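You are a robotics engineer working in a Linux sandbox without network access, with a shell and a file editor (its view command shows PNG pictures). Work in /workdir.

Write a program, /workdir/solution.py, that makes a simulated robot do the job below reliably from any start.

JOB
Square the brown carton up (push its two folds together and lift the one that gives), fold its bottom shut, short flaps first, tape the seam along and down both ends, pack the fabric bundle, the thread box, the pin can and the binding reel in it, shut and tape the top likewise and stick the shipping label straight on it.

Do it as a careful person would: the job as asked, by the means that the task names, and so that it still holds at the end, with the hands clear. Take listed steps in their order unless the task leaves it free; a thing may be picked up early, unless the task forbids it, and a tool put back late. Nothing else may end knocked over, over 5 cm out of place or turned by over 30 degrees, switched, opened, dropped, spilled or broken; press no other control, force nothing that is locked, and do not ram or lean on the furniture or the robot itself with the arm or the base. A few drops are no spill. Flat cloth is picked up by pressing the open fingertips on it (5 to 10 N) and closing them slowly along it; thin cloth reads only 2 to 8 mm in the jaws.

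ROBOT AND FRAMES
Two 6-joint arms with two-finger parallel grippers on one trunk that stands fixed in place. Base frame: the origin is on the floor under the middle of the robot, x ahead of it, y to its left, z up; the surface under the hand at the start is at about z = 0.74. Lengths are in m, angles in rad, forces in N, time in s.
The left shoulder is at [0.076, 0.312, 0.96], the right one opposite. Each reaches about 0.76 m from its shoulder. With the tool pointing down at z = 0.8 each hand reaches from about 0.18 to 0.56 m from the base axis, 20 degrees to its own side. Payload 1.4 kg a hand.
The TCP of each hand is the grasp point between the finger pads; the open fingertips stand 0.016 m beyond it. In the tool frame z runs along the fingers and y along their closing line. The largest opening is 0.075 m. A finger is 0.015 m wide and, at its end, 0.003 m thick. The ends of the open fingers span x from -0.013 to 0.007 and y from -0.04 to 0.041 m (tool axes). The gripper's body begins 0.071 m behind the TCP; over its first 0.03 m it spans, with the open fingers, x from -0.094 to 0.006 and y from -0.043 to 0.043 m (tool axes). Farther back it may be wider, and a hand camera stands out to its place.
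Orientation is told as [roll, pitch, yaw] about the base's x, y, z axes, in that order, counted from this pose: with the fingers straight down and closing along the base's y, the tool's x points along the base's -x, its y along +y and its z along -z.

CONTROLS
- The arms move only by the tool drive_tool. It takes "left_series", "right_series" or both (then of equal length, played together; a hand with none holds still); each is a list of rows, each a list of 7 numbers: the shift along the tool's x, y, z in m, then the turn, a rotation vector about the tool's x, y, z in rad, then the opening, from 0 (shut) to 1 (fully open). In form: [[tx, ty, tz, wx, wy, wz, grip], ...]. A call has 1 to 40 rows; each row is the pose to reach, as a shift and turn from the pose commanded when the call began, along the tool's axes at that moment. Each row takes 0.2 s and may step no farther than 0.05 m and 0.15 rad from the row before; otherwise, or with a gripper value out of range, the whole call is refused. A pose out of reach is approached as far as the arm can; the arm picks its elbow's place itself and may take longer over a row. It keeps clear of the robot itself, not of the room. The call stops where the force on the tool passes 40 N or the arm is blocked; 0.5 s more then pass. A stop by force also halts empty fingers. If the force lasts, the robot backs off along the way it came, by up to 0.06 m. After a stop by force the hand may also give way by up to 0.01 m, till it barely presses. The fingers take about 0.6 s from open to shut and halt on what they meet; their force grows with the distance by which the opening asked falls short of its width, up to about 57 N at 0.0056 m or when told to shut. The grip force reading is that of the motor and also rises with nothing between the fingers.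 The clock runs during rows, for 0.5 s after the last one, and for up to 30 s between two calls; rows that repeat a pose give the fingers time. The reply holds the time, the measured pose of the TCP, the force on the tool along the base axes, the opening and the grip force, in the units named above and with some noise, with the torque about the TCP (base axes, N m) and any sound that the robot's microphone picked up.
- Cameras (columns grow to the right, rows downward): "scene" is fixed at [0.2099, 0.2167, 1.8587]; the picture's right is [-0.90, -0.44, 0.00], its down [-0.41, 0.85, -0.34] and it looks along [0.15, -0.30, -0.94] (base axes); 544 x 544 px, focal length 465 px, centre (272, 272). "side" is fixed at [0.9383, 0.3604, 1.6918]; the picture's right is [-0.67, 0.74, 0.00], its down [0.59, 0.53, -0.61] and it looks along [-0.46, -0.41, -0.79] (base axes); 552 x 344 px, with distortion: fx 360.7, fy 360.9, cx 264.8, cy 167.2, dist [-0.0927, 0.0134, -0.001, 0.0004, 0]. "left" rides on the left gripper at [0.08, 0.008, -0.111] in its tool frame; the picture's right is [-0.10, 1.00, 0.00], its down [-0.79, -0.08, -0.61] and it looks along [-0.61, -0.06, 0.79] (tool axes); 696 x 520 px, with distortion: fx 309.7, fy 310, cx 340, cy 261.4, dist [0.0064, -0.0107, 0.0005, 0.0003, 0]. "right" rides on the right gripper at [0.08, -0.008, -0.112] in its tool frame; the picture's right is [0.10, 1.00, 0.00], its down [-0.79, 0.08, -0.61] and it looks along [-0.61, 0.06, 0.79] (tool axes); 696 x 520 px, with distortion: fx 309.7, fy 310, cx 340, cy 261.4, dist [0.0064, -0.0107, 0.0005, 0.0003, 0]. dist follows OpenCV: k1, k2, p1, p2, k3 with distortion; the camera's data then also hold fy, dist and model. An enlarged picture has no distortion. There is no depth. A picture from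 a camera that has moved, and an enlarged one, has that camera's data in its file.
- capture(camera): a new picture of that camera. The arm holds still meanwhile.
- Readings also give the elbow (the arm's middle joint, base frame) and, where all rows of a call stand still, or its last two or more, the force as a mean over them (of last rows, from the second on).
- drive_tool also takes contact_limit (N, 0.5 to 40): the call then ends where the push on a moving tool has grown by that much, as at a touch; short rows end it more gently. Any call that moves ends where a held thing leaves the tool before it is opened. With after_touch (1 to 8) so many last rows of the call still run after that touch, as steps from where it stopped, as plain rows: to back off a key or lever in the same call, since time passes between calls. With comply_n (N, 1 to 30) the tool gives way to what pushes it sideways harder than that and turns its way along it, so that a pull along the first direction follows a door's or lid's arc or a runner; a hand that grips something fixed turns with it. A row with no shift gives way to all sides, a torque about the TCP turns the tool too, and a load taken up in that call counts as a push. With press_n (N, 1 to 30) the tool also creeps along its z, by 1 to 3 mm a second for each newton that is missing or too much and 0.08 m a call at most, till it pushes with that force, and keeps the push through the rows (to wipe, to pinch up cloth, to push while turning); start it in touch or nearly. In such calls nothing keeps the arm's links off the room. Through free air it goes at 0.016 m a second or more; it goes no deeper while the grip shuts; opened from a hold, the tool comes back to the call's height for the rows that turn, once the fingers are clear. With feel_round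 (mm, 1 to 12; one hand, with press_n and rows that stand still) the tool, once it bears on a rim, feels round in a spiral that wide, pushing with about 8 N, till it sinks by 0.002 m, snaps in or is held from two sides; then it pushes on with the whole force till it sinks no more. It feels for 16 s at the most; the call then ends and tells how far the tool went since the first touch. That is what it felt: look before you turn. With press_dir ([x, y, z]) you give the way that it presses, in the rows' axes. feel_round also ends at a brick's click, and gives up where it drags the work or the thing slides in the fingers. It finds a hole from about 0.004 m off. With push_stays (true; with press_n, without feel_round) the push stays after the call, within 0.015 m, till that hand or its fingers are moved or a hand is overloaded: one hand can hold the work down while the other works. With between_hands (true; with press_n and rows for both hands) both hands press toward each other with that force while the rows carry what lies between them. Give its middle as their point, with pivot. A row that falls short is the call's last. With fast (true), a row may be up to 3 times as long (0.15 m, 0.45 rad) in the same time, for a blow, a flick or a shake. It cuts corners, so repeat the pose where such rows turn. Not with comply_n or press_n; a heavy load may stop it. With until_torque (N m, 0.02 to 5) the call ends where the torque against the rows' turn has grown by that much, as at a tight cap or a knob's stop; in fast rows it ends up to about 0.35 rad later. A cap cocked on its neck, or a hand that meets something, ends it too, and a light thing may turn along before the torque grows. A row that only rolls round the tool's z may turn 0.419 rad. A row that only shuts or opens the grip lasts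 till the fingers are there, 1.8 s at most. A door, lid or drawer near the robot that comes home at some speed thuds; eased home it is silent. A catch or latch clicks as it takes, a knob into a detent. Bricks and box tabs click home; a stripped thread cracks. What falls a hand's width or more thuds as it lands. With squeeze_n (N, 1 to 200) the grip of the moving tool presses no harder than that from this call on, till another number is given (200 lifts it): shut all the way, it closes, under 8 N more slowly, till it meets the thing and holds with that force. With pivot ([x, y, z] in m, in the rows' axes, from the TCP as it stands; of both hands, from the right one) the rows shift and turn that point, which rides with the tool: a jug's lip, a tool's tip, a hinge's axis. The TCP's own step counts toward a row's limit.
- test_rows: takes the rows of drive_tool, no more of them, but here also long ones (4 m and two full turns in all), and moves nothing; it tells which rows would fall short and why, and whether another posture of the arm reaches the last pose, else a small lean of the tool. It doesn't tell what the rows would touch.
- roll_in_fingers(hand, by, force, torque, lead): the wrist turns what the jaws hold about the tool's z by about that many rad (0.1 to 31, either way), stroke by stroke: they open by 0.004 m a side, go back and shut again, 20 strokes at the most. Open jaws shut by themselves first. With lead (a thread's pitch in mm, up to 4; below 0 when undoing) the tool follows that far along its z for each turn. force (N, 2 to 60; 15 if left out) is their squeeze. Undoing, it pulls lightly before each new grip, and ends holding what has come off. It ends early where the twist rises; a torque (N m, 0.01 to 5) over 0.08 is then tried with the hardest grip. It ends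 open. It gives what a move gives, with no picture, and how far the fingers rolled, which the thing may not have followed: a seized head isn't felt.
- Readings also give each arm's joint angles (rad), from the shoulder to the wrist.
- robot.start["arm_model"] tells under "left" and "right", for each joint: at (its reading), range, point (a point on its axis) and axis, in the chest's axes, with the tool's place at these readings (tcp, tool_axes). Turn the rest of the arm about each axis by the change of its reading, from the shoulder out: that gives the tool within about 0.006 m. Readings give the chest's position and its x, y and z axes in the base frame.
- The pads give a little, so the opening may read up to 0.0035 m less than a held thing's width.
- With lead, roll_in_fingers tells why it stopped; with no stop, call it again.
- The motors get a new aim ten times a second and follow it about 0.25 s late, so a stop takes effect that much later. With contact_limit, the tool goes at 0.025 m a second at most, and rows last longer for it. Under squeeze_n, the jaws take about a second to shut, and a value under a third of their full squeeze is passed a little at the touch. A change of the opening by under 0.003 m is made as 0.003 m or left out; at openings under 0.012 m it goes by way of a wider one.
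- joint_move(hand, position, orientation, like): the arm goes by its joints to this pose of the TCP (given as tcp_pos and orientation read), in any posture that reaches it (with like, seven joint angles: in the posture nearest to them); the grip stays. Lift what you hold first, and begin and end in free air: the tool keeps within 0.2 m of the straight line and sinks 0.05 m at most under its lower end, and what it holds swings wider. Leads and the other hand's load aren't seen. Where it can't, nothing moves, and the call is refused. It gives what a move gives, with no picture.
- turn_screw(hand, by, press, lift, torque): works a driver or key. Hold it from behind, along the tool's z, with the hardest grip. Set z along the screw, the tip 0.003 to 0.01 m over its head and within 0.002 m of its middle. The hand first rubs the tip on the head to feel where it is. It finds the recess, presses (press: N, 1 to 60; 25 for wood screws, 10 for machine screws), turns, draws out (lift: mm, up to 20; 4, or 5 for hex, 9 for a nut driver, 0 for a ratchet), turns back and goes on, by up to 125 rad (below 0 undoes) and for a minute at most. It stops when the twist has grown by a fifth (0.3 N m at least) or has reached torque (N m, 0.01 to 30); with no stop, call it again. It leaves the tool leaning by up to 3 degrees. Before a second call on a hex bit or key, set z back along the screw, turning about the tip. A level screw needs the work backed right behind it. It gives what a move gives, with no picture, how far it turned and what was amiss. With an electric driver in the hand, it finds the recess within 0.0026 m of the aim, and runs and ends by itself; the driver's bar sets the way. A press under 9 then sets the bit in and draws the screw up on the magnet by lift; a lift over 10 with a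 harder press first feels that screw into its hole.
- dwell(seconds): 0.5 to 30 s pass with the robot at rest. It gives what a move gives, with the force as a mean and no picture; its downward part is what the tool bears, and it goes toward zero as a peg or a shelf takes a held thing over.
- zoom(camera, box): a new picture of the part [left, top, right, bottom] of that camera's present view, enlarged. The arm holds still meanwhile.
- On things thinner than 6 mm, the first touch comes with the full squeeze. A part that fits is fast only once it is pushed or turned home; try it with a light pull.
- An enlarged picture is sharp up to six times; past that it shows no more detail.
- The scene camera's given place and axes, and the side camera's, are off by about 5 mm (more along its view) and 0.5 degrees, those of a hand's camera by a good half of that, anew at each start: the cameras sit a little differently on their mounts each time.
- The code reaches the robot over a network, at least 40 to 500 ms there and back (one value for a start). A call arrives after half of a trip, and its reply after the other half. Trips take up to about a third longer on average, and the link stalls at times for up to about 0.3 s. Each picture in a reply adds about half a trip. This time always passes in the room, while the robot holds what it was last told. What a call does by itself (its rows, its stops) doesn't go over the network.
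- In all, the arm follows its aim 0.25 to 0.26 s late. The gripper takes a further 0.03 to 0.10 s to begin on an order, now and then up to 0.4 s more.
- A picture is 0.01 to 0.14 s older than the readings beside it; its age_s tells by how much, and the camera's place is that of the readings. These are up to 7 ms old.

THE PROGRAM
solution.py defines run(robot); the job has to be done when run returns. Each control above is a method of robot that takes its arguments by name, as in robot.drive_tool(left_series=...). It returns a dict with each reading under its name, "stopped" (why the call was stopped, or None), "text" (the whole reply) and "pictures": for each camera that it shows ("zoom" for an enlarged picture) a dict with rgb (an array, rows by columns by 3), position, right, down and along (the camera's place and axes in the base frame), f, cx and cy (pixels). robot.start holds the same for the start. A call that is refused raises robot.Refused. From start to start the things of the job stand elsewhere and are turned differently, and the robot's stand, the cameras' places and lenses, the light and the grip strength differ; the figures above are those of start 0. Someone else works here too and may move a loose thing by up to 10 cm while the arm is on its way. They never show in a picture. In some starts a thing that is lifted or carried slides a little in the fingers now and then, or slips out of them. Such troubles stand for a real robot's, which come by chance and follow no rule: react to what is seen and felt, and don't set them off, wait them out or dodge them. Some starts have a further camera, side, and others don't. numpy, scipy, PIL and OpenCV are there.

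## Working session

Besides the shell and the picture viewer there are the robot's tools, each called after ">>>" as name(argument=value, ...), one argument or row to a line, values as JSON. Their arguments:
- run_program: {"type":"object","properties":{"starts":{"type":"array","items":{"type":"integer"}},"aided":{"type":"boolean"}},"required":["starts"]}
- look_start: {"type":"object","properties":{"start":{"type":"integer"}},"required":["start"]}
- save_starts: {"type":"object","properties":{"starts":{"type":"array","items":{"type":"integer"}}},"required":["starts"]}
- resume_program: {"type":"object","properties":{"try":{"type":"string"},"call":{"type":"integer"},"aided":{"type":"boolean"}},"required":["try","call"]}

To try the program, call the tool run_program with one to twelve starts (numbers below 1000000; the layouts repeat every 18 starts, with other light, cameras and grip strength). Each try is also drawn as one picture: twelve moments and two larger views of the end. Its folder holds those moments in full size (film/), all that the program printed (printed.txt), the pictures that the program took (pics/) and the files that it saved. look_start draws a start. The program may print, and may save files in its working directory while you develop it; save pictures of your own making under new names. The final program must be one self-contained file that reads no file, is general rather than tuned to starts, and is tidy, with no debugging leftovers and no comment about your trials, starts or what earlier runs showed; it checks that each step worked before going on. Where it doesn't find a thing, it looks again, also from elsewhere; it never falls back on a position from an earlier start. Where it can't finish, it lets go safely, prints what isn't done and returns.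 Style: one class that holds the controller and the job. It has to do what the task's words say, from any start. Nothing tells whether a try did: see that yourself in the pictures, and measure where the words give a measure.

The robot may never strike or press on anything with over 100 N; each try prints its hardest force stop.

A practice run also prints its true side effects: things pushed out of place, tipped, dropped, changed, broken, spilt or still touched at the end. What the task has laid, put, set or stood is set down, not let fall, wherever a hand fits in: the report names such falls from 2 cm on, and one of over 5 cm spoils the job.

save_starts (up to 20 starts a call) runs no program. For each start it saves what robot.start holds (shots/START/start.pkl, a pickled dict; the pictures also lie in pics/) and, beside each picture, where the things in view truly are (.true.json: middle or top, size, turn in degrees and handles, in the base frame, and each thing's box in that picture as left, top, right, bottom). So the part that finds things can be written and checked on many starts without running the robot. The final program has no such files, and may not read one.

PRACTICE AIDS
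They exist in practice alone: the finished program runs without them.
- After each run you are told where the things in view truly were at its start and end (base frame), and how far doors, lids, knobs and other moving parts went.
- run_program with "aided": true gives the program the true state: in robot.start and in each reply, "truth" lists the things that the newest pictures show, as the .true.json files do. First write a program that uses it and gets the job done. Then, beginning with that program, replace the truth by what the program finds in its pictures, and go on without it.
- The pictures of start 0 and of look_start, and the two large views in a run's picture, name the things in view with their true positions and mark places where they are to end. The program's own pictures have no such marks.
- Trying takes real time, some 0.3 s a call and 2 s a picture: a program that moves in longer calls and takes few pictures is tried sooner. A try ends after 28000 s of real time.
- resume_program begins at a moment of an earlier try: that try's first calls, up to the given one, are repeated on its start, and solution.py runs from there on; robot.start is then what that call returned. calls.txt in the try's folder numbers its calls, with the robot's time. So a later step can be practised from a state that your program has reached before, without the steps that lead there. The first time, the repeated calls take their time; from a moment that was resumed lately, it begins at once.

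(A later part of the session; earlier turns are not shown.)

```bash
cd /workdir && sed -n 860,1320p solution.py
```

```text
def opened(flat, fold, angle, push):
    """Both hands on the folds of a carton that is open by this angle; its right fold is at y = fold."""
    across = vec(0, 2 * HALF_WIDTH + 2 * HALF_LENGTH * cos(angle), 2 * HALF_LENGTH * sin(angle))
    force = -unit(across) * push
    left = poke(flat, fold + across[1] + .006 * sin(angle), across[2] + .003, 12 + angle / 10, force)
    right = stop(flat, fold - .005, max(angle - 50, 0), vec(0, -force[1], -4))
    return {'left': eased('left', left), 'right': right}


def pinch(carton, wall, angle, along, out, lean, camera=1):
    """Jaws on both faces of an upper flap that is folded in by this angle."""
    R = pointing(vec(0, sin(lean), -cos(lean)), Y * camera)
    flap = on(hinge(carton, wall), Pose(ZERO, turn(Y, angle)))
    return on(flap, Way(vec(-CARD / 2, along, out) - R @ TIP_TO_TCP, R))


def raising(hand, carton, goal, lean, along):
    """Waypoints up to the upper flap of a lying carton, and on till the carton stands at the goal."""
    start, end = (pinch(c, FAR, 0, along, .05, lean * SIDE[hand], -SIDE[hand]) for c in (carton, goal))
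    grasp = pitched(start, carton.R[:, 1], 22)._replace(grip=.7)
    height, width = end.p[2] - TABLE, 2 * HALF_WIDTH * sin(goal.skew)
    landing = ((94, 0, .025), (94, 0, .011)) if goal.down == SHUT else ((85, -.018, .02), (85, -.018, .003))
    swing = [shifted(pitched(end, Y, angle - 90), vec(ahead, 0, up + height * (sin(angle) - 1) + width * cos(angle)))
             for angle, ahead, up in ((50, landing[0][1] - .03, .012), (80, landing[0][1], .02), *landing)]
    return [backed(grasp, .065), grasp, shifted(pitched(start, carton.R[:, 1], 30), Z * .05), *swing,
            backed(pitched(swing[-1], Y, 87 - landing[1][0]), .065)]


def squaring_pinch(hand, carton):
    """The jaws on the short flap at the hand's own end."""
    side = SIDE[hand]
    return pinch(carton, END[hand], 0, -.018 * side, .042, 15 * side, -side)


def long_pinch(carton, wall, angle, down=0):
    """The left jaws on the left corner of a long flap."""
    along, out, lean = (-.083, .055, 52) if wall == FAR else (.086, .06, -74)
    return pinch(carton, wall, angle, along, out, lean)._replace(force=-Z * down)


def flap_push(carton, wall, along, R, angle, push=0, gap=0):
    """Fingertips on the outer face of an upper flap that is folded in by this angle."""
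    flap = on(hinge(carton, wall), Pose(ZERO, turn(Y, angle)))
    return on(flap, Way(vec(-.006 - gap, along, .055), flap.R.T @ carton.R @ R, .02, X * push))


def short_push(hand, carton, angle, *push_and_gap):
    lean = np.interp(angle, (75, 120, 140), (30, 20, 8))
    R = pointing(vec(.25 * cos(lean), -SIDE[hand] * sin(lean), -cos(lean)), -X)
    return flap_push(carton, END[hand], -.02 * SIDE[hand], R, angle, *push_and_gap)


def long_push(hand, carton, angle, *push_and_gap):
    if hand == 'left':
        return flap_push(carton, FAR, -.02, pointing(vec(-.85, -1.1, -1), Y), angle, *push_and_gap)
    return flap_push(carton, NEAR, .02, pointing(vec(.8, 0, -1), -X), angle, *push_and_gap)


def short_hold(carton, z, down=0):
    """The open right hand across the ends of both short flaps."""
    return eased('right', on(rim(carton), Way(vec(-.028, 0, z), pointing(vec(.15, .15, -1), -X), 1, -Z * down)))


def seam_hold(carton, z, down=0):
    """The open left hand across the seam."""
    return on(rim(carton), Way(vec(0, .045, z), pointing(vec(0, -.9, -1), Y), 1, -Z * down))


def brace(carton, z, down=0):
    """The left fingertips on the far flap, clear of the gun at the left end."""
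    return on(rim(carton), Way(vec(.06, .06, z), pointing(vec(-.85, -1.1, -1), turn(Z, 95) @ X), .02, -Z * down))


def pad(hand, point, force=ZERO):
    """The back of a fingertip on a level face, where it has the best hold."""
    out = outward(hand, point)
    R = pointing(out * sin(38) - Z * cos(38), np.cross(Z, out) * SIDE[hand])
    return eased(hand, Way(point + Z * .002, R, 0, force))


def squeeze(hand, frame, x, z, pitch, push, gap=0):
    """The back of a fingertip on an end wall."""
    inward, slant = -Y * SIDE[hand], turn(Y, pitch) @ X
    R = pointing(inward * cos(52) + slant * sin(52), -slant) @ turn(Z, 90 * SIDE[hand])
    return on(frame, Way(vec(x, 0, z) - inward * (.108 + gap), R, 0, (inward + Z * .1) * push))


def item_grasp(name, yaw, lean):
    """The jaws round an item's upper part."""
    R = turn(Z, yaw) @ DOWN @ turn(Y, lean)
    return Way(Z * (ITEMS[name][2] - .016) - (R @ TIP_TO_TCP) * vec(.5, .5, 0), R, 1)


def lowering(carton, name, grasp):
    """Waypoints that take an item from over the open flaps down to its slot."""
    hand, (x, y, lean) = HANDLER[name], SLOTS[name]
    way = on(lying(0, y, 90 * SIDE[hand] - bearing(grasp.R[:, 0]), 4 * CARD - HALF_HEIGHT), grasp)
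    return [above(hand, on(carton, Way(way.p + X * x * share, turn(Y, -lean) @ way.R)), height)
            for share, height in ((0, .18), (0, .12), (.5, .08), (1, .045), (1, .002))]


def gun_grasp(lean, for_taping=False):
    """The jaws round the gun's handle; for taping, the camera lies over the roll."""
    R = pointing(vec(sin(lean), 0, -cos(lean)), X if for_taping else -X)
    return Way(vec(-.022 if for_taping else -.04, 0, GUN_MIDDLE) - R @ TIP_TO_TCP, R, .8)


def item_grasps(name, *leans):
    return [item_grasp(name, yaw, lean) for lean in leans for yaw in range(0, 360, 30 if name in DRUMS else 180)]


def working_grasps(name):
    """The grasps with which the gun can tape, or the hand with an item fits into the carton."""
    return [gun_grasp(15, True)] if name == GUN else item_grasps(name, 11)


def moving_grasps(name):
    """The grasps with which a thing can be moved about the table."""
    return [gun_grasp(lean) for lean in (15, 25, 35, 0)] if name == GUN else item_grasps(name, 12, -12, -28)


def end_grasps():
    """The jaws round the end of the gun's handle, from the side of its hub or of its plate."""
    tools = [turn(X, side) @ gun_grasp(lean, camera_ahead).R for lean in (0, 15, -15, 30, -30, 45)
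             for side in (0, 180) for camera_ahead in (False, True) if camera_ahead or lean >= 0]
    return [Way(HANDLE_END - R @ TIP_TO_TCP, R, 1) for R in tools]


def reclining(spot, grasp):
    """Waypoints that tilt the hanging gun on to its nose, and then lower its handle as it pivots in the jaws."""
    def raised(angle, lean, weight):
        R = turn(Y, -lean) @ np.column_stack([np.cross(Z, grasp.R[:, 1]), grasp.R[:, 1], -Z])
        return on(spot, Way(GUN_NOSE + turn(Y, angle) @ (HANDLE_END - GUN_NOSE), R, 0, Z * weight))

    hanging = eased('right', shifted(raised(65, 0, GUN_WEIGHT), Z * .05))
    tilted = [raised(angle, 0, GUN_WEIGHT)._replace(R=turn(spot.R[:, 1], -36) @ hanging.R) for angle in (65, 52)]
    lowered = [eased('right', raised(angle, 15, angle / 40)) for angle in (42, 28, 14, 0)]
    return [shifted(way, -way.R @ TIP_TO_TCP) for way in (hanging, *tilted, *lowered)]


def rolling(carton, grasp, y, z, tilt, force=ZERO):
    """The gun's roller at a point over the seam, with the handle tilted ahead by so much."""
    along, across = vec(0, -sin(tilt), -cos(tilt)), vec(0, -cos(tilt), sin(tilt))
    R = np.column_stack([along, across, -X])
    way = on(Pose(vec(0, y, z) - R @ GUN_ROLLER, R), grasp)
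    return on(rim(carton), Way(way.p, way.R, None, force, grasp.R.T @ (GUN_ROLLER - grasp.p)))


def label_pinch(label, back=0, up=0):
    """The jaws round the label's free end."""
    return on(label, Way(vec(.016 - 1.5 * LABEL_THIRD - back, 0, up), pointing(vec(cos(25), 0, -sin(25)), -Y)))


def laying(spot, grasp, slope, height=0):
    """The label with its far edge in place, sloping up from there to the third that is held."""
    bend = LABEL_THIRD * vec(1.5 - 2 * cos(slope), 0, 2 * sin(slope)) + Z * height
    return on(on(spot, Pose(bend, turn(Y, 20))), shifted(grasp, X * LABEL_THIRD / 2))


def stamp(spot, x, z, down=0):
    """The open right hand across the label."""
    return on(spot, Way(vec(x, 0, z), pointing(vec(-.6, .15, -1), -X), .6, -Z * down))


def stamps(spot, *places):
    """Waypoints that press the label on at these places along it."""
    return [stamp(spot, x, *step) for x in places for step in ((.012, 0), (0, 0), (0, 9), (0, 9), (0, 0), (.012, 0))]


def require(condition, complaint):
    if not condition:
        raise RuntimeError(complaint)


class Packer:
    """The controller of both arms, what it knows of the table, and the job."""

    def __init__(self, robot):
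        self.robot = robot
        self.readings = dict(robot.start)
        self.arm_error = {hand: np.zeros(12) for hand in SIDE}
        self.lag = {hand: np.zeros(6) for hand in SIDE}
        self.load = dict.fromkeys(SIDE)  # the name of what a hand carries, and the grasp on it
        self.way, self.sent, self.adrift = {}, {}, set()
        self.take_over()
        views = {camera: view_of(robot.start['pictures'][camera]) for camera in ('scene', *SIDE)}
        self.mount = {hand: on(inverse(self.pose(hand)), Pose(*views[hand][:2])) for hand in SIDE}
        self.whole, self.scene_error = views['scene'], np.zeros(6)
        self.sounds = ''
        self.things, self.last_seen, self.taken_from = {}, {}, {}
        self.carton = self.edge = self.room = self.zone = None
        self.bench = self.flat_spot = self.gun_spot = self.gun_home = None
        self.room_made = False

    # ------------------------------------------------------------ moving

    def call(self, control, **arguments):
        """Uses one of the robot's controls, and keeps the readings and sounds that come back."""
        reply = getattr(self.robot, control)(**arguments)
        self.readings.update(reply)
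        self.sounds += ''.join(line for line in reply.get('text', '').splitlines() if 'heard' in line)
        return reply

    def read_joints(self, hand):
        return np.delete(vec(*self.readings[hand + '_joint angles']), 2)

    def pose(self, hand):
        return truly(hand, self.read_joints(hand), self.arm_error[hand])

    def opening(self, hand):
        return self.readings[hand + '_opening']

    def arrived(self, hands, slack):
        """Whether these hands have come this near to their waypoints."""
        return all(norm(self.pose(hand).p - self.way[hand].p) < slack for hand in hands)

    def take_over(self):
        """Goes on from where the arms stand; their aims are not known exactly till they are anchored."""
        for hand in SIDE:
            q, grip = self.read_joints(hand), 0 if self.load[hand] else min(self.opening(hand) / JAWS, 1)
            self.way[hand] = Way(*self.pose(hand), grip)
            self.sent[hand] = np.append(q + self.deflection(hand, q, ZERO, ZERO), grip)
            self.adrift.add(hand)

    def deflection(self, hand, q, force, at):
        """How far the joints yield to this force and to the gun's weight."""
        pose, points, axes = chain(hand, q)
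        moments = np.cross(pose.p + pose.R @ at - points, force)
        if self.load[hand] and self.load[hand][0] == GUN:
            gun = on(pose, inverse(self.load[hand][1]))
            moments += np.cross(gun.p + gun.R @ vec(.05, .01, GUN_MIDDLE) - points, Z * GUN_WEIGHT)
        return (moments * axes).sum(1) / STIFFNESS

    def midway(self, hand, goal, share, by_joints):
        """The joint angles part of the way to a waypoint, and the aim that holds them there."""
        start, error = self.way[hand], self.arm_error[hand]
        if by_joints:
            pose = forward(hand, solve(hand, start) * (1 - share) + solve(hand, goal) * share)
        else:
            pose = between(start, goal, share)
        q = solve(hand, shifted(pose, -error[6:9] - pose.R @ error[9:]))
        force = start.force * (1 - share) + goal.force * share
        return q, q + self.deflection(hand, q, force, goal.at) - error[:6]

    def tcp(self, hand, aim):
        return on(forward(hand, aim[:6]), Pose(TIP_TO_TCP, np.eye(3)))

    def rows_needed(self, hand, aims, step):
        """Into how many rows a path must be cut so that none is longer than a step."""
        poses = [self.tcp(hand, aim) for aim in aims]
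        widest = max(max(norm(a.p - b.p) / step, norm(rotation_vector(a.R @ b.R.T)) / min(step * 8, .14))
                     for a, b in zip(poses, poses[1:]))
        return int(widest * (len(poses) - 1)) + 1

    def move(self, *stations, step=.02, by_joints=False, **options):
        """Takes the hands through stations, each a dict with a waypoint for every hand that moves."""
        aims = {hand: [self.sent[hand]] for hand in stations[0]}
        for hand, goal in itertools.chain(*[station.items() for station in stations]):
            nearest = forward(hand, np.clip(solve(hand, goal), LOWEST, HIGHEST))
            require(norm(nearest.p - goal.p) < .015, f'a pose is out of reach of the {hand} hand')
        for station in stations:
            count = max(self.rows_needed(hand, [self.midway(hand, goal, i / 6, by_joints)[1] for i in range(7)], step)
                        for hand, goal in station.items())
            for hand, goal in station.items():
                before, grip = self.midway(hand, goal, 0, False)[0], self.way[hand].grip
                goal = goal._replace(grip=grip) if goal.grip is None else goal
                for share in np.arange(1, count + 1) / count:
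                    q, aim = self.midway(hand, goal, share, by_joints)
                    self.lag[hand] = np.clip(self.lag[hand] + 2 * (q - before), -FRICTION_LAG, FRICTION_LAG)
                    aims[hand].append(np.append(np.clip(aim + self.lag[hand], LOWEST, HIGHEST),
                                                grip + (goal.grip - grip) * share))
                    before = q
                self.way[hand] = goal
        self.play(aims, options)

    def play(self, aims, options):
        """Sends lists of joint aims, each with a grip, as rows that are short enough."""
        rows = []
        for i in range(1, len(next(iter(aims.values())))):
            parts = max(self.rows_needed(hand, aim[i - 1:i + 1], .048) for hand, aim in aims.items())
            rows += [{hand: aim[i - 1] + (aim[i] - aim[i - 1]) * (k + 1) / parts for hand, aim in aims.items()}
                     for k in range(parts)]
        for first in range(0, len(rows), 40):
            series = {}
            for hand in aims:
                start = inverse(self.tcp(hand, self.sent[hand]))
                steps = [(on(start, self.tcp(hand, row[hand])), row[hand]) for row in rows[first:first + 40]]
                series[hand + '_series'] = [np.r_[pose.p, rotation_vector(pose.R), np.clip(aim[6], 0, 1)].tolist()
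                                            for pose, aim in steps]
                self.sent[hand] = steps[-1][1]
            if stopped := self.drive(**series, **options):
                self.take_over()
                break
        lost = [hand for hand, load in self.load.items() if f'({hand} hand): the held thing left' in (stopped or '')
                or (load and load[0] != LABEL and self.opening(hand) < .012)]
        for hand in lost:
            if self.load[hand] and self.load[hand][0] != LABEL:
                self.things[self.load[hand][0]] = lying(*self.pose(hand).p[:2], 0)
            self.load[hand] = None
        require(not lost, 'a thing has slipped out of the jaws')
        require(not stopped, f'a move was {stopped}')

    def drive(self, **arguments):
        """Plays rows, and tells what became of them unless they ran to their end."""
        try:
            reply = self.call('drive_tool', **arguments)
        except self.robot.Refused:
            return 'refused'
        short = {hand for hand in SIDE if f'{hand} hand out of reach' in reply['text']}
        self.adrift |= short
        behind = any(abs(self.read_joints(hand)[:3] - self.sent[hand][:3]).max() > .25 for hand in short)
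        return reply['stopped'] or ('cut short' if behind else None)

    def go(self, hand, *ways, **options):
        self.move(*[{hand: way} for way in ways], **options)

    def both(self, *makers, **options):
        """Moves both hands through the waypoints that each maker gives for a hand."""
        self.move(*[{hand: maker(hand) for hand in SIDE} for maker in makers], **options)

    def grip(self, hands, opening, newtons=200):
        self.move({hand: self.way[hand]._replace(grip=opening) for hand in hands}, squeeze_n=newtons)

    def posts(self, *skipped):
        """Cylinders that cover the trunk and all that is on the table."""
        posts = [TRUNK]
        posts += [posts_of(name, pose) for name, pose in self.things.items() if name not in skipped]
        if self.carton and 'carton' not in skipped:
            posts.append(carton_posts(self.carton))
        return np.vstack(posts)

    def balls(self, hand, q, grip):
        """Balls that cover an arm and its load."""
        balls = arm_balls(hand, q, grip)
        if not self.load[hand]:
            return balls
        name, grasp = self.load[hand]
        return np.vstack([balls, carried(on(forward(hand, q), inverse(grasp)), BALLS[name])])

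    def route(self, hand, goal, other_way):
        """Waypoints that lead a hand by its joints to a goal without touching anything."""
        start, posts = self.way[hand], self.posts()
        grip = max(start.grip, goal.grip or 0)
        other = self.balls(OTHER[hand], solve(OTHER[hand], other_way), 1)

        def room(q):
            balls = self.balls(hand, q, grip)
            return min((balls[:, 2] - balls[:, 3]).min() - TABLE, post_gap(balls, posts),
                       ball_gap(balls, other) - .02)

        ends = [(q, room(q)) for q in (solve(hand, start), solve(hand, goal))]

        def shortfall(vias):
            knots = [ends[0][0], *[solve(hand, via) for via in vias], ends[1][0]]
            path = np.vstack([np.linspace(a, b, int(abs(b - a).max() / .1) + 3) for a, b in zip(knots, knots[1:])])
            return max(min(.03, *[free - .004 + .08 * norm(q - end) for end, free in ends]) - room(q) for q in path)

        def lifted(way, up, back):
            return eased(hand, Way(way.p + Z * up - outward(hand, way.p) * back, way.R))

        middle = Way(*forward(hand, (ends[0][0] + ends[1][0]) / 2))
        choices = [[]] + [[lifted(way, up, back) for way in ways]
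                          for up, back in ((.04, 0), (.05, .05), (.1, .02), (.1, .1), (.16, .06), (.2, 0), (.22, .1))
                          for ways in ([goal], [start], [start, goal], [start, middle, goal])]
        tried = []
        for vias in choices:
            if not vias or margin(hand, *vias) > 0:
                tried.append((shortfall(vias), vias))
                if tried[-1][0] <= 0:
                    break
        lack, vias = min(tried, key=lambda pair: pair[0])
        require(lack < .022, f'there is no free way for the {hand} hand')
        return [*vias, goal]

    def travel(self, **goals):
        """Takes hands through free air to their goals."""
        routes = {hand: self.route(hand, goal, goals.get(OTHER[hand], self.way[OTHER[hand]]))
                  for hand, goal in goals.items()}
        self.move(*[{hand: route[min(i, len(route) - 1)] for hand, route in routes.items()}
                    for i in range(max(map(len, routes.values())))],
                  step=.03 if any(self.load[hand] for hand in goals) else .045, by_joints=True)
        for hand in goals:
            if hand in self.adrift or not self.arrived([hand], .012):
                self.anchor(hand)
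            require(self.arrived([hand], .03), f'the {hand} hand is held up')

    def anchor(self, hand):
        """Tells an arm its aim outright, since rows only add to the aim that it has."""
        tcp = self.tcp(hand, self.sent[hand])
        with contextlib.suppress(self.robot.Refused):
            self.call('joint_move', hand=hand, position=tcp.p.tolist(),
                      orientation=Rotation.from_matrix(tcp.R @ DOWN).as_euler('xyz').tolist(),
                      like=np.insert(self.sent[hand][:6], 2, 0).tolist())
            self.adrift.discard(hand)

    def park(self, *hands):
        """Takes hands out of the scene camera's view of the table."""
        away = {hand: parked(hand) for hand in hands or SIDE if norm(self.way[hand].p - parked(hand).p) > .001}
        if away:
            self.travel(**away)

    # ------------------------------------------------------------ seeing

    def zoom(self, *box):
        return self.call('zoom', camera='scene', box=[int(v) for v in box])['pictures']['zoom']

    def close_up(self, point, half):
        """The scene camera's enlarged view of what lies this far round a point."""
        size = vec(*self.whole.image.shape[1::-1])
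        reach = size / size.min() * min(half * self.whole.focal[0] / norm(self.whole.p - point), size.min() / 2)
        middle = np.clip(project(self.whole, point), reach, size - reach)
        return nudged(view_of(self.zoom(*(middle - reach), *(middle + reach))), self.scene_error)

    def overview(self):
        """The scene camera's whole view, put together from its enlarged quarters."""
        rows, columns = (n // 2 for n in self.whole.image.shape[:2])
        tiles = [[self.zoom(x, y, x + columns, y + rows) for x in (0, columns)] for y in (0, rows)]
        rgb = np.vstack([np.hstack([tile['rgb'] for tile in row]) for row in tiles])
        return nudged(view_of({**tiles[0][0], 'rgb': rgb}), self.scene_error)

    def hand_view(self, hand):
        view = view_of(self.call('capture', camera=hand)['pictures'][hand])
        return view._replace(**on(self.pose(hand), self.mount[hand])._asdict())

    def unhidden(self, view):
        """The mask of the pixels that no arm hides."""
        mask = np.ones(view.image.shape[:2], np.uint8)
        for hand in SIDE:
            balls = self.balls(hand, solve(hand, self.pose(hand)), self.opening(hand) / JAWS)
            depths = (balls[:, :3] - view.p) @ view.R[:, 2]
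            for pixel, depth, radius in zip(project(view, balls[:, :3]), depths, balls[:, 3]):
                if depth > .07:
                    cv2.circle(mask, tuple(map(int, pixel)), int((radius + .003) * view.focal[0] / depth) + 6, 0, -1)
        return mask

    def in_sight(self, posts):
        """Whether the scene camera's picture takes in these cylinders, with a little to spare."""
        rims = [posts[:, :3] + Z * TABLE + way * (posts[:, 3:] + .015) for way in (X, Y, -X, -Y)]
        pixels = project(self.whole, np.vstack(rims))
        return ((pixels > 0) & (pixels < self.whole.image.shape[1::-1])).all()

    def over_table(self, points):
        """How far points lie behind the table's edge."""
        return points[..., 0] - self.edge[0] - self.edge[1] * points[..., 1]

    def usable(self, view):
        """The mask of the pixels in which brown card can be told from what lies behind it."""
        pixels = np.dstack(np.indices(view.image.shape[:2])[::-1]).astype(float)
        return self.unhidden(view) * (self.over_table(ground(view, pixels, TABLE)) > .008)

    def viewpoints(self, hand, target, count):
        """Poses from which a hand's camera sees a target: the highest, and others as unlike as can be."""
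        posts, mount, found = self.posts(), self.mount[hand], []
        sight = mount.R @ unit(vec(0, -.25, 1))
        swing = bearing(outward(hand, target))
        for pitch, swerve, roll, distance in itertools.product(
                (0, -20, -40, -55), (-35, 0, 35), (-100, -50, 0, 50, 100), (.3, .38)):
            R = turn(Z, swing) @ turn(Y, pitch) @ turn(X, swerve) @ DOWN @ turn(Z, roll)
            way = Way(target - R @ (mount.p + sight * distance), R, 1)
```

```bash
cd /workdir && sed -n 1320,1760p solution.py
```

```text
            way = Way(target - R @ (mount.p + sight * distance), R, 1)
            balls = hand_balls(way, 1)
            if (margin(hand, way) > .15 and (R @ sight)[2] < -.6 and way.p[0] > .27 and balls[:, 0].max() < .66
                    and balls[:, 2].min() > TABLE + .12 and post_gap(balls, posts) > .04):
                found.append((solve(hand, way) * vec(1, 1, 1, 1.5, 2, 1), way))
        chosen = sorted(found, key=lambda pair: -place(pair[1], mount.p)[2])[:1]
        while len(chosen) < min(count, len(found)):
            chosen.append(max(found, key=lambda pair: min(norm(pair[0] - q) for q, _ in chosen)))
        return [way for _, way in sorted(chosen, key=lambda pair: pair[0][5])]

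    def note(self, name, view, middle, half):
        """Looks for a thing outside the carton, and keeps its pose if it is seen."""
        if self.carton and self.carton.down == SHUT:
            outline = cv2.convexHull(np.int32(project(view, CORNERS @ panels(self.carton)).reshape(-1, 2)))
            view = view._replace(image=cv2.fillConvexPoly(view.image.copy(), outline, (0, 0, 0)))
        if pose := name in DRUMS and detect_fallen(name, view, middle, half):
            self.things[name], self.last_seen[name] = pose, None
        elif pose := detect(name, view, middle, half):
            self.things[name], self.last_seen[name] = pose, view
        return pose

    def fallen(self, name):
        """Whether a thing lies on its rim, so that no view of its top is kept."""
        return self.last_seen[name] is None

    def survey(self, names):
        """Finds things anywhere on the table, if need be with a hand's camera."""
        self.park()
        view = self.overview()
        for name in [name for name in names if not self.note(name, view, *WORKTOP)]:
            self.search(name)
        return view

    def search(self, name):
        """Looks for a thing with the hands' cameras, first where it last was."""
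        for hand in sorted(SIDE, key=lambda hand: hand != HANDLER[name]):
            targets = [self.things[name].p] if name in self.things else []
            for target in targets + [vec(x, y * SIDE[hand], TABLE) for y in (.5, .3, .1) for x in (.42, .58)]:
                for way in self.viewpoints(hand, target, 1):
                    self.travel(**{hand: way})
                    if self.note(name, self.hand_view(hand), target, vec(.28, .28)):
                        return self.park()
            self.park()
        raise RuntimeError(f'the {name} is nowhere to be seen')

    def find(self, name):
        """Where a thing is now."""
        before = self.things.get(name)
        if not (before and self.note(name, self.close_up(before.p, .2), before.p, vec(.2, .2))):
            self.survey([name])
        return self.things[name]

    def look_closely(self, hand, name):
        """Corrects a thing's place by the hand's camera, and tells by how much, or None if it does not show."""
        view, before = self.hand_view(hand), self.things[name]
        if self.fallen(name):
            require(now := self.note(name, view, before.p, vec(.08, .08)), f'the {name} has moved')
            self.things[name] = Pose(now.p, before.R)
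            return norm(now.p - before.p)
        middle = place(before, GUN_HUB if name == GUN else Z * ITEMS[name][2])
        half = np.full(2, .042 if name == GUN else round(.4 * ITEMS[name][0], 3))
        known = plan_of(self.last_seen[name], middle, half, middle[2])
        seen, usable = (plan_of(view._replace(image=image), middle, half + .024, middle[2]).image
                        for image in (view.image, self.unhidden(view)))
        score, shift = likeness(known.image, seen, usable > 0)
        if score < .5:
            return None
        self.things[name], self.last_seen[name] = shifted(before, shift), shifted(self.last_seen[name], shift)
        return norm(shift)

    def find_carton(self, *guesses, anywhere=False):
        """The carton's pose, from the guess that comes nearest to what the cameras show."""
        def look(view, least, turns=range(-60, 61, 5), far=.2):
            nonlocal best
            tries = [changed(guess, 0, 0, yaw) for guess in guesses for yaw in turns]
            carton, fit = fit_carton(view, tries, self.usable(view), far)
            if fit > max(best, least):
                self.carton, self.last_seen['carton'], best = carton, view, fit

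        best, expected = 0, guesses[0].p
        self.park()
        if not anywhere:
            look(self.close_up(expected, .28), FAIR_FIT, range(-12, 13, 6), .08)
        if best < GOOD_FIT:
            look(self.close_up(expected, .4), FAIR_FIT)
        for hand in SIDE:
            if not best and (ways := self.viewpoints(hand, expected, 1)):
                self.travel(**{hand: ways[0]})
                look(self.hand_view(hand), GOOD_FIT)
                self.park()
        require(best, 'the carton does not look as it should')
        return self.carton

    def map_table(self):
        """Finds the things, the table's edge and the flat carton."""
        view = self.survey([*ITEMS, GUN, LABEL])
        self.edge = table_edge(plan_of(view, *WORKTOP, TABLE))
        middle = (self.things[GUN].p[1] + self.things[LABEL].p[1]) / 2
        self.find_carton(on_its_side(self.edge[0] + .15, middle, 0, 2), anywhere=True)

    def map_room(self):
        """Notes how much bare table lies round each spot; the hands' cameras show the table's ends."""
        plan = plan_of(self.overview(), *WORKTOP, TABLE)
        free = clear(plan.image)
        points = plan.corner + np.dstack(np.indices(free.shape)) / 1000
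        ends = {hand: vec(.5, .5 * SIDE[hand], TABLE) for hand in SIDE}
        self.travel(**{hand: self.viewpoints(hand, end, 1)[0] for hand, end in ends.items()})
        for hand, end in ends.items():
            free |= clear(plan_of(self.hand_view(hand), *WORKTOP, TABLE).image) & (norm(points - end[:2]) < .25)
        self.park()
        free, depth = free.astype(np.uint8), self.over_table(points)
        for x, y, _, radius in self.posts(LABEL):
            cv2.circle(free, tuple(map(int, (vec(x, y) - plan.corner)[::-1] * 1000)), int(radius * 1000) + 30, 1, -1)
        free = (cv2.morphologyEx(free, cv2.MORPH_CLOSE, disc(9)) * (depth < .03) | free) * (depth > 0) * (depth < .45)
        self.room = Plan(plan.corner, cv2.distanceTransform(free, cv2.DIST_L2, 3) / 1000)

    def sighting(self, view, reaches):
        """The flat carton's outline in a view whose pose is only roughly known, or None."""
        def shape(x):
            return blocks_on(on(view, inverse(nudged(view, x))), blocks)

        blocks = panels(self.carton)
        usable = cv2.morphologyEx(bare(view.image).astype(np.uint8), cv2.MORPH_DILATE, disc(5))
        x, match = fit_outline(view, shape, vec(.02, .02, .02, .08, .08, .08), *card_edges(view), usable, reaches)
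        good = abs(misses(view, edge_points(shape(x)), match)) < 1.5
        likely = norm(x[:3]) < max(.05, .15 * norm(view.p - self.carton.p)) and norm(x[3:]) < .26
        sound = likely and good.sum() > max(40, .7 * len(good))
        return [part[good] for part in match] if sound else None

    def calibrate(self):
        """Finds the joints' offsets and the cameras' errors from views of the flat carton."""
        sights = []
        for hand in SIDE:
            for way in self.viewpoints(hand, self.carton.p, 8):
                self.travel(**{hand: way})
                sights.append((hand, self.read_joints(hand), self.hand_view(hand)))
            self.park()
        before = self.carton
        require(norm(self.find_carton(before).p - before.p) < .003, 'the carton has moved')
        sights = [(*sight, self.sighting(sight[2], (36, 24, 14, 7, 3, 3))) for sight in sights]
        sights = [sight for sight in sights if sight[3]]
        scene = self.close_up(self.carton.p, .25)
        scene_match = self.sighting(scene, (6, 3, 3))
        require(scene_match and all(sum(s[0] == hand for s in sights) > 3 for hand in SIDE),
                'the cameras do not show the flat carton well')
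        lens = vec(.002, .002, .004, .005, .005, .005)
        arm = np.r_[np.radians([.7, 1, 1.2, 2, 1.7, 3]), [.005] * 3, [.004] * 3, lens]
        spread = np.r_[.1, .1, 20, lens * 2, arm, arm]
        own = {hand: [view._replace(**self.mount[hand]._asdict()) for h, _, view, _ in sights if h == hand]
               for hand in SIDE}
        tips = {hand: fingertips(views, project(views[0], OPEN_TIPS)) for hand, views in own.items()}

        def errors(x):
            arms = dict(zip(SIDE, np.split(x[9:], 2)))
            points = edge_points(panels(changed(self.carton, *x[:3])))
            pixels = [misses(nudged(scene, x[3:9]), points, scene_match) / 3]
            cameras = {hand: nudged(own[hand][0], arms[hand][12:]) for hand in SIDE}
            pixels += [misses(on(truly(hand, q, arms[hand]), cameras[hand]), points, match) / 3
                       for hand, q, _, match in sights]
            pixels += [(project(cameras[hand], OPEN_TIPS) - tips[hand]).ravel() for hand in SIDE]
            return np.r_[np.concatenate(pixels), x / spread]

        x = least_squares(errors, np.zeros(len(spread)), x_scale=spread, max_nfev=20).x
        self.scene_error = x[3:9]
        for hand, error in zip(SIDE, np.split(x[9:], 2)):
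            self.arm_error[hand], self.mount[hand] = error[:12], nudged(self.mount[hand], error[12:])

    # ------------------------------------------------------------ loose things

    def room_round(self, posts):
        """How far cylinders stay from the table's edge and from what is no part of the job."""
        return (sample(self.room.image, (posts[:, :2] - self.room.corner)[:, ::-1] * 1000) - posts[:, 3]).min()

    def comfort(self, name, pose, grasp, posts):
        """How well a grasp on a thing can be reached, up to 1; below 0 it cannot."""
        way = on(pose, grasp)
        reach = margin(HANDLER[name], way, shifted(way, Z * HOVER)) / .15
        if reach < 0:
            return -np.inf
        balls = hand_balls(way, way.grip)
        return min(reach, post_gap(balls, posts) / .01, ((balls[:, 2] - balls[:, 3]).min() - TABLE) / .004, 1)

    def best_grasp(self, name, grasps):
        """The comfort of the best of these grasps on a thing, and that grasp."""
        posts = self.posts(name)
        if self.fallen(name):  # on its rim, it rolls out of jaws that close at a slant to its axis
            grasps = [grasp for axis in (Y, X) for grasp in grasps if abs(grasp.R[:, 1] @ axis) > cos(10)]
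        return max(((self.comfort(name, self.things[name], grasp, posts), grasp) for grasp in grasps),
                   key=lambda pair: pair[0])

    def kept_free(self, name):
        """Cylinders that cover where a thing must not lie: the work zone and, for an item, the gun's place."""
        if name == GUN:
            return self.zone
        return np.vstack([self.zone, carried(self.gun_spot, POSTS[GUN] + vec(0, 0, 0, .015))])

    def best_spot(self, name, grasp, *ignored):
        """A free place outside the work zone to set a thing down, and to take it from for its use."""
        posts, grasps = self.posts(name, *ignored), working_grasps(name)
        later_grasps = grasps[::1 + len(grasps) // 6]
        taken = np.vstack([posts, self.kept_free(name)])
        items, spots = self.posts(name, 'carton'), []
        for x, y, yaw in itertools.product(np.arange(.3, .68, .02), np.arange(.1, .74, .02) * SIDE[HANDLER[name]],
                                           range(0, 360, 10 if name == GUN else 30)):
            spot = lying(x, y, yaw)
            covered = carried(spot, POSTS[name])
            free = min(self.room_round(covered), level_gap(covered, taken), .025) / .025
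            if free > 0 and (free := min(free, self.comfort(name, spot, grasp, posts))) > 0:
                free = min(free, max(self.comfort(name, spot, later, posts) for later in later_grasps))
                if free > 0:
                    apart = 5 * min(level_gap(covered, items), .04)
                    spots.append((free + apart + .2 * self.in_sight(covered) - abs(y) / 3, spot))
        require(spots, f'there is no room for the {name}')
        return max(spots, key=lambda pair: pair[0])[1]

    def pick(self, name, grasps):
        """Lifts a thing that has just been found."""
        def viewpoint(way):
            """With the camera over the gun's handle, the hub shows well only from higher up."""
            return above(hand, way, .11) if name == GUN and grasp.R[0, 0] < 0 else shifted(way, Z * HOVER)

        hand, width = HANDLER[name], HANDLE_WIDTH if name == GUN else ITEMS[name][1]
        comfort, grasp = self.best_grasp(name, grasps)
        require(comfort > -.5, f'the {name} cannot be grasped where it lies')
        for _ in range(3):
            self.travel(**{hand: viewpoint(on(self.things[name], grasp))})
            shift = self.look_closely(hand, name)
            if shift is None or shift < .009:
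                break
        if shift is None and (others := self.viewpoints(hand, self.things[name].p, 1)):
            self.travel(**{hand: others[0]})
            if (shift := self.look_closely(hand, name)) is not None:
                self.travel(**{hand: shifted(on(self.things[name], grasp), Z * HOVER)})
        require(shift is not None, f'the {name} is not seen where it was')
        way = on(self.things[name], grasp)
        self.go(hand, shifted(way, Z * HOVER * .8), way, step=.012)
        self.grip([hand], 0, 200 if name == GUN else 12)
        slack = .032 if self.fallen(name) else .009
        require(abs(self.opening(hand) - width + .003) < slack, f'the jaws have missed the {name}')
        self.taken_from[hand] = self.things.pop(name)
        held = on(inverse(self.taken_from[hand]), self.pose(hand))
        self.load[hand] = name, shifted(grasp, grasp.R @ ((held.p - grasp.p) @ grasp.R * vec(1, 0, 1)))
        self.go(hand, shifted(way, Z * HOVER, grip=0), step=.012)

    def gauge_gun(self):
        """Corrects the grasp on the gun by how far it is seen to have slid and sagged in the jaws."""
        grasp = self.load['right'][1]
        offset = hub_offset(on(grasp, on(inverse(self.pose('right')), self.hand_view('right'))))
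        require(offset is not None and norm(offset) < .03, 'the tape gun sits badly in the jaws')
        pivot = place(grasp, TIP_TO_TCP) - X * offset[0]
        R = rotation(Y * offset[2] / (GUN_HUB - pivot)[0])
        self.load['right'] = GUN, on(Pose(GUN_HUB - R @ (GUN_HUB + offset), R), grasp)

    def put(self, hand, spot):
        """Sets what a hand carries down on the table."""
        name, grasp = self.load[hand]
        way = on(spot, grasp)._replace(grip=0)
        self.travel(**{hand: shifted(way, Z * HOVER)})
        self.go(hand, way, step=.01)
        self.load[hand], self.things[name] = None, spot
        self.go(hand, way)
        self.grip([hand], grasp.grip)
        self.go(hand, shifted(self.way[hand], Z * HOVER))

    def drag(self, start, goal, spots, press=4):
        """Slides a thing to a goal with the back of a fingertip on each of these spots of it."""
        def spot(hand, share):
            return place(between(start, goal, share), spots[hand])

        def pads(share, height, down, pull=0):
            return {hand: pad(hand, spot(hand, share) + Z * height,
                              np.tanh((spot(hand, 1) - spot(hand, 0)) / .01) * pull - Z * down) for hand in spots}

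        self.travel(**pads(0, .03, 0))
        self.move(pads(0, 0, 0), pads(0, 0, press), *[pads(share / 4, 0, press, .55 * press) for share in range(1, 5)],
                  pads(1, 0, press), step=.01)
        self.move(pads(1, .03, 0))

    def pad_room(self, hand, *points):
        """How far the arm falls short of getting a fingertip to these points past the carton, as a figure below 0."""
        ways, posts = [pad(hand, point) for point in points], carton_posts(self.carton)
        return min(0, margin(hand, *ways), *[post_gap(arm_balls(hand, solve(hand, way), 0), posts) for way in ways])

    def pull_clear(self, name, grasps):
        """Slides a thing that lies too far out, or too near to something, to where it can be grasped."""
        def merit(goal):
            poses = [between(thing, goal, share / 4) for share in range(1, 5)]
            path = [posts_of(name, pose) for pose in poses]
            if level_gap(np.vstack(path), others) < leeway or self.room_round(path[-1]) < 0:
                return -np.inf
            comfort = [max(-5, *[self.comfort(name, pose, grasp, others) for grasp in grasps]) for pose in poses[2:]]
            return (np.mean(comfort) + 100 * self.pad_room(HANDLER[name], *[place(pose, top) for pose in poses])
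                    + .3 * (level_gap(path[-1], self.zone) > .01) - 3 * norm(goal.p - thing.p))

        thing, others = self.things[name], self.posts(name, 'carton' if self.carton.skew < 3 else None)
        top, leeway = top_of(name, thing), min(level_gap(posts_of(name, thing), others) - .003, .005)
        goal = max((shifted(thing, turn(Z, angle) @ X * far) for angle in range(0, 360, 15)
                    for far in np.arange(.04, .3 if name == GUN else .14, .03)), key=merit)
        require(merit(goal) > -np.inf, f'the {name} is hemmed in')
        self.drag(thing, goal, {HANDLER[name]: top}, 10 if name == GUN else 4)
        self.things[name] = goal
        self.park()

    def tip_gun(self):
        """Pulls the gun off its edge by the top of its roll, on to its plate if there is room on that side."""
        def merit(side):
            roll = vec(*(top + side * .08), ROLL_RADIUS)[None]
            reach = self.pad_room('right', top + side * .1 - Z * .04)
            return min(self.room_round(roll), level_gap(roll, self.posts(GUN)), reach)

        gun = self.things[GUN]
        top, hubward = place(gun, top_of(GUN, gun)), unit(gun.R[:, 2] * vec(1, 1, 0))
        side = max((-hubward, hubward), key=merit)
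        self.drag(gun, shifted(gun, side * .1), {'right': top_of(GUN, gun)})

    def swing_gun(self, grasp):
        """Lifts the gun by the end of its handle, so loosely that it hangs down, and lays it on its plate."""
        def merit(spot):
            passed = np.linspace(vec(*way.p, .06), vec(*place(spot, GUN_ROLL), .08), 5)
            lies = carried(spot, POSTS[GUN])
            free = min(self.room_round(lies), level_gap(np.vstack([lies, passed[1:]]), posts))
            if free < 0 or self.comfort(GUN, spot, gun_grasp(15), posts) < .5:
                return -np.inf
            ways = reclining(spot, grasp)
            free = min(free, *[post_gap(hand_balls(step, 1), posts) for step in ways], .03)
            slant = max(abs(step.R[2, 1]) for step in ways)
            return 20 * (free + min(margin('right', *ways), 0)) - 2 * slant - norm(ways[0].p - way.p)

        way, posts = on(self.things[GUN], grasp), self.posts(GUN)
        spot = max((lying(x, y, yaw) for x in np.arange(.34, .6, .03) for y in np.arange(-.6, -.1, .04)
                    for yaw in range(0, 360, 20)), key=merit)
        require(merit(spot) > -1.5, 'there is no room to turn the tape gun over')
        self.travel(right=shifted(way, Z * HOVER))
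        self.go('right', way, step=.012)
        self.grip(['right'], 0, 10)
        require(abs(self.opening('right') - HANDLE_WIDTH) < .006, 'the jaws have missed the tape gun')
        self.things[GUN] = spot
        ways = reclining(spot, grasp)
        self.go('right', *[above('right', way, .3 * share)._replace(grip=0, force=Z * GUN_WEIGHT * share)
                           for share in (.4, .7, 1)], step=.008)
        self.go('right', ways[0], step=.015, by_joints=True)
        self.grip(['right'], 0)
        self.go('right', *ways[1:3], step=.008)
        self.go('right', *ways[3:], step=.008, squeeze_n=10)
        self.grip(['right'], .8)
        self.go('right', above('right', self.way['right'], HOVER))

    def right_gun(self):
        """Sees to it that the gun lies on its plate and within reach, wherever it may have tumbled."""
        for _ in range(6):
            gun = self.find(GUN)
            if upright(gun) and self.best_grasp(GUN, moving_grasps(GUN))[0] > -.5:
                return
            comfort, grasp = self.best_grasp(GUN, end_grasps())
            if on_edge(gun):
                self.tip_gun()
            elif comfort < .3:
                self.pull_clear(GUN, end_grasps())
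            else:
                self.swing_gun(grasp)
            self.find_carton(self.carton)
        raise RuntimeError('the tape gun does not come to lie on its plate')

    def relocate(self, name):
        """Moves a thing out of the work zone, to where it lies well for its use."""
        if name == GUN:
            self.right_gun()
        else:
            self.find(name)
        comfort, grasp = self.best_grasp(name, moving_grasps(name))
        if comfort < .3 and name in ITEMS:
            return self.pull_clear(name, moving_grasps(name))
        spot = self.best_spot(name, grasp)
        self.pick(name, [grasp])
        self.put(HANDLER[name], spot)
        self.park()

    def fetch(self, name):
        """Lifts a thing with a grasp that suits its use."""
        for _ in range(4):
            self.find(name)
            if self.best_grasp(name, working_grasps(name))[0] > .3:
                break
            self.relocate(name)
        self.pick(name, working_grasps(name))

    # ------------------------------------------------------------ the job

    def plan_zone(self):
        """Chooses where to open the carton and where to work on it, clear of the label's feeder."""
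        feeder = carried(self.things[LABEL], POSTS[LABEL])
        sheet = np.array([(x, y, 0, .025) for x in np.linspace(-.103, .103, 6) for y in np.linspace(-.163, .163, 9)])
        hands = np.array([(0, .24, 0, .05), (0, -.22, 0, .05), (.06, -.23, 0, .05)])
        tumble = np.array([(x, y, 0, .04) for x in (-.04, .03, .1) for y in (-.07, 0, .07)])
        start = lying(*self.carton.p[:2], heading(self.carton))
        leeway = .02 - min(level_gap(carried(start, sheet), feeder), .015)

        def swept(flat):
            return np.vstack([carried(between(start, flat, share / 6), sheet) for share in range(7)])

        def merit(flat):
            free = min(level_gap(carried(flat, sheet), feeder), level_gap(swept(flat), feeder) + leeway,
                       post_gap(hand_balls(poke(flat, .19, 0), .5), feeder) + .005,
                       self.over_table(carried(flat, hands)).min() - .03)
            return min(free, .02) * 10 - norm((flat.p[:2] - (.48, .01)) * (2, 1))

        def bench_merit(bench):
            crease = solve('left', long_pinch(standing(*bench.p[:2], CREASE_YAW, down=SHUT), FAR, 84))
            free = min(level_gap(carried(bench, tumble), feeder), post_gap(arm_balls('left', crease, 0), feeder) + .005)
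            return min(free, .025) * 10 + bench.p[1]

        self.flat_spot = max((lying(x, y, 0) for x in np.arange(.43, .51, .01) for y in np.arange(-.11, .06, .01)),
                             key=merit)
        self.bench = max((lying(.455, y, 0) for y in np.arange(-.11, -.015, .01)), key=bench_merit)
        self.zone = np.vstack([(*self.bench.p, .19), carried(self.flat_spot, hands), swept(self.flat_spot)])

    def clear_zone(self, names, slack):
        """Moves away those of these things that reach farther than the slack into the work zone."""
        for name in names * 3:
            if level_gap(posts_of(name, self.things[name]), self.kept_free(name)) < -slack:
                self.relocate(name)
                self.find(name)

    def make_room(self):
        """Clears the work zone of items, and lays the gun ready for taping."""
        self.survey([*ITEMS, GUN])
        self.plan_zone()
        self.gun_home = self.gun_home or self.things[GUN]
        self.gun_spot = self.best_spot(GUN, self.best_grasp(GUN, moving_grasps(GUN))[1], *ITEMS)
        self.clear_zone([*ITEMS], .005)
        self.relocate(GUN)
        self.gun_spot, self.room_made = self.things[GUN], True

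    def keep_room(self):
        """Sees where the loose things are now, since they may have been moved into the work zone."""
        self.park()
        view, names = self.overview(), [name for name in self.things if name != LABEL]
        self.clear_zone([name for name in names if self.note(name, view, self.things[name].p, vec(.25, .25))], .02)

    def slide_carton(self, goal, spots):
        """Drags the carton till it is seen at the goal."""
```

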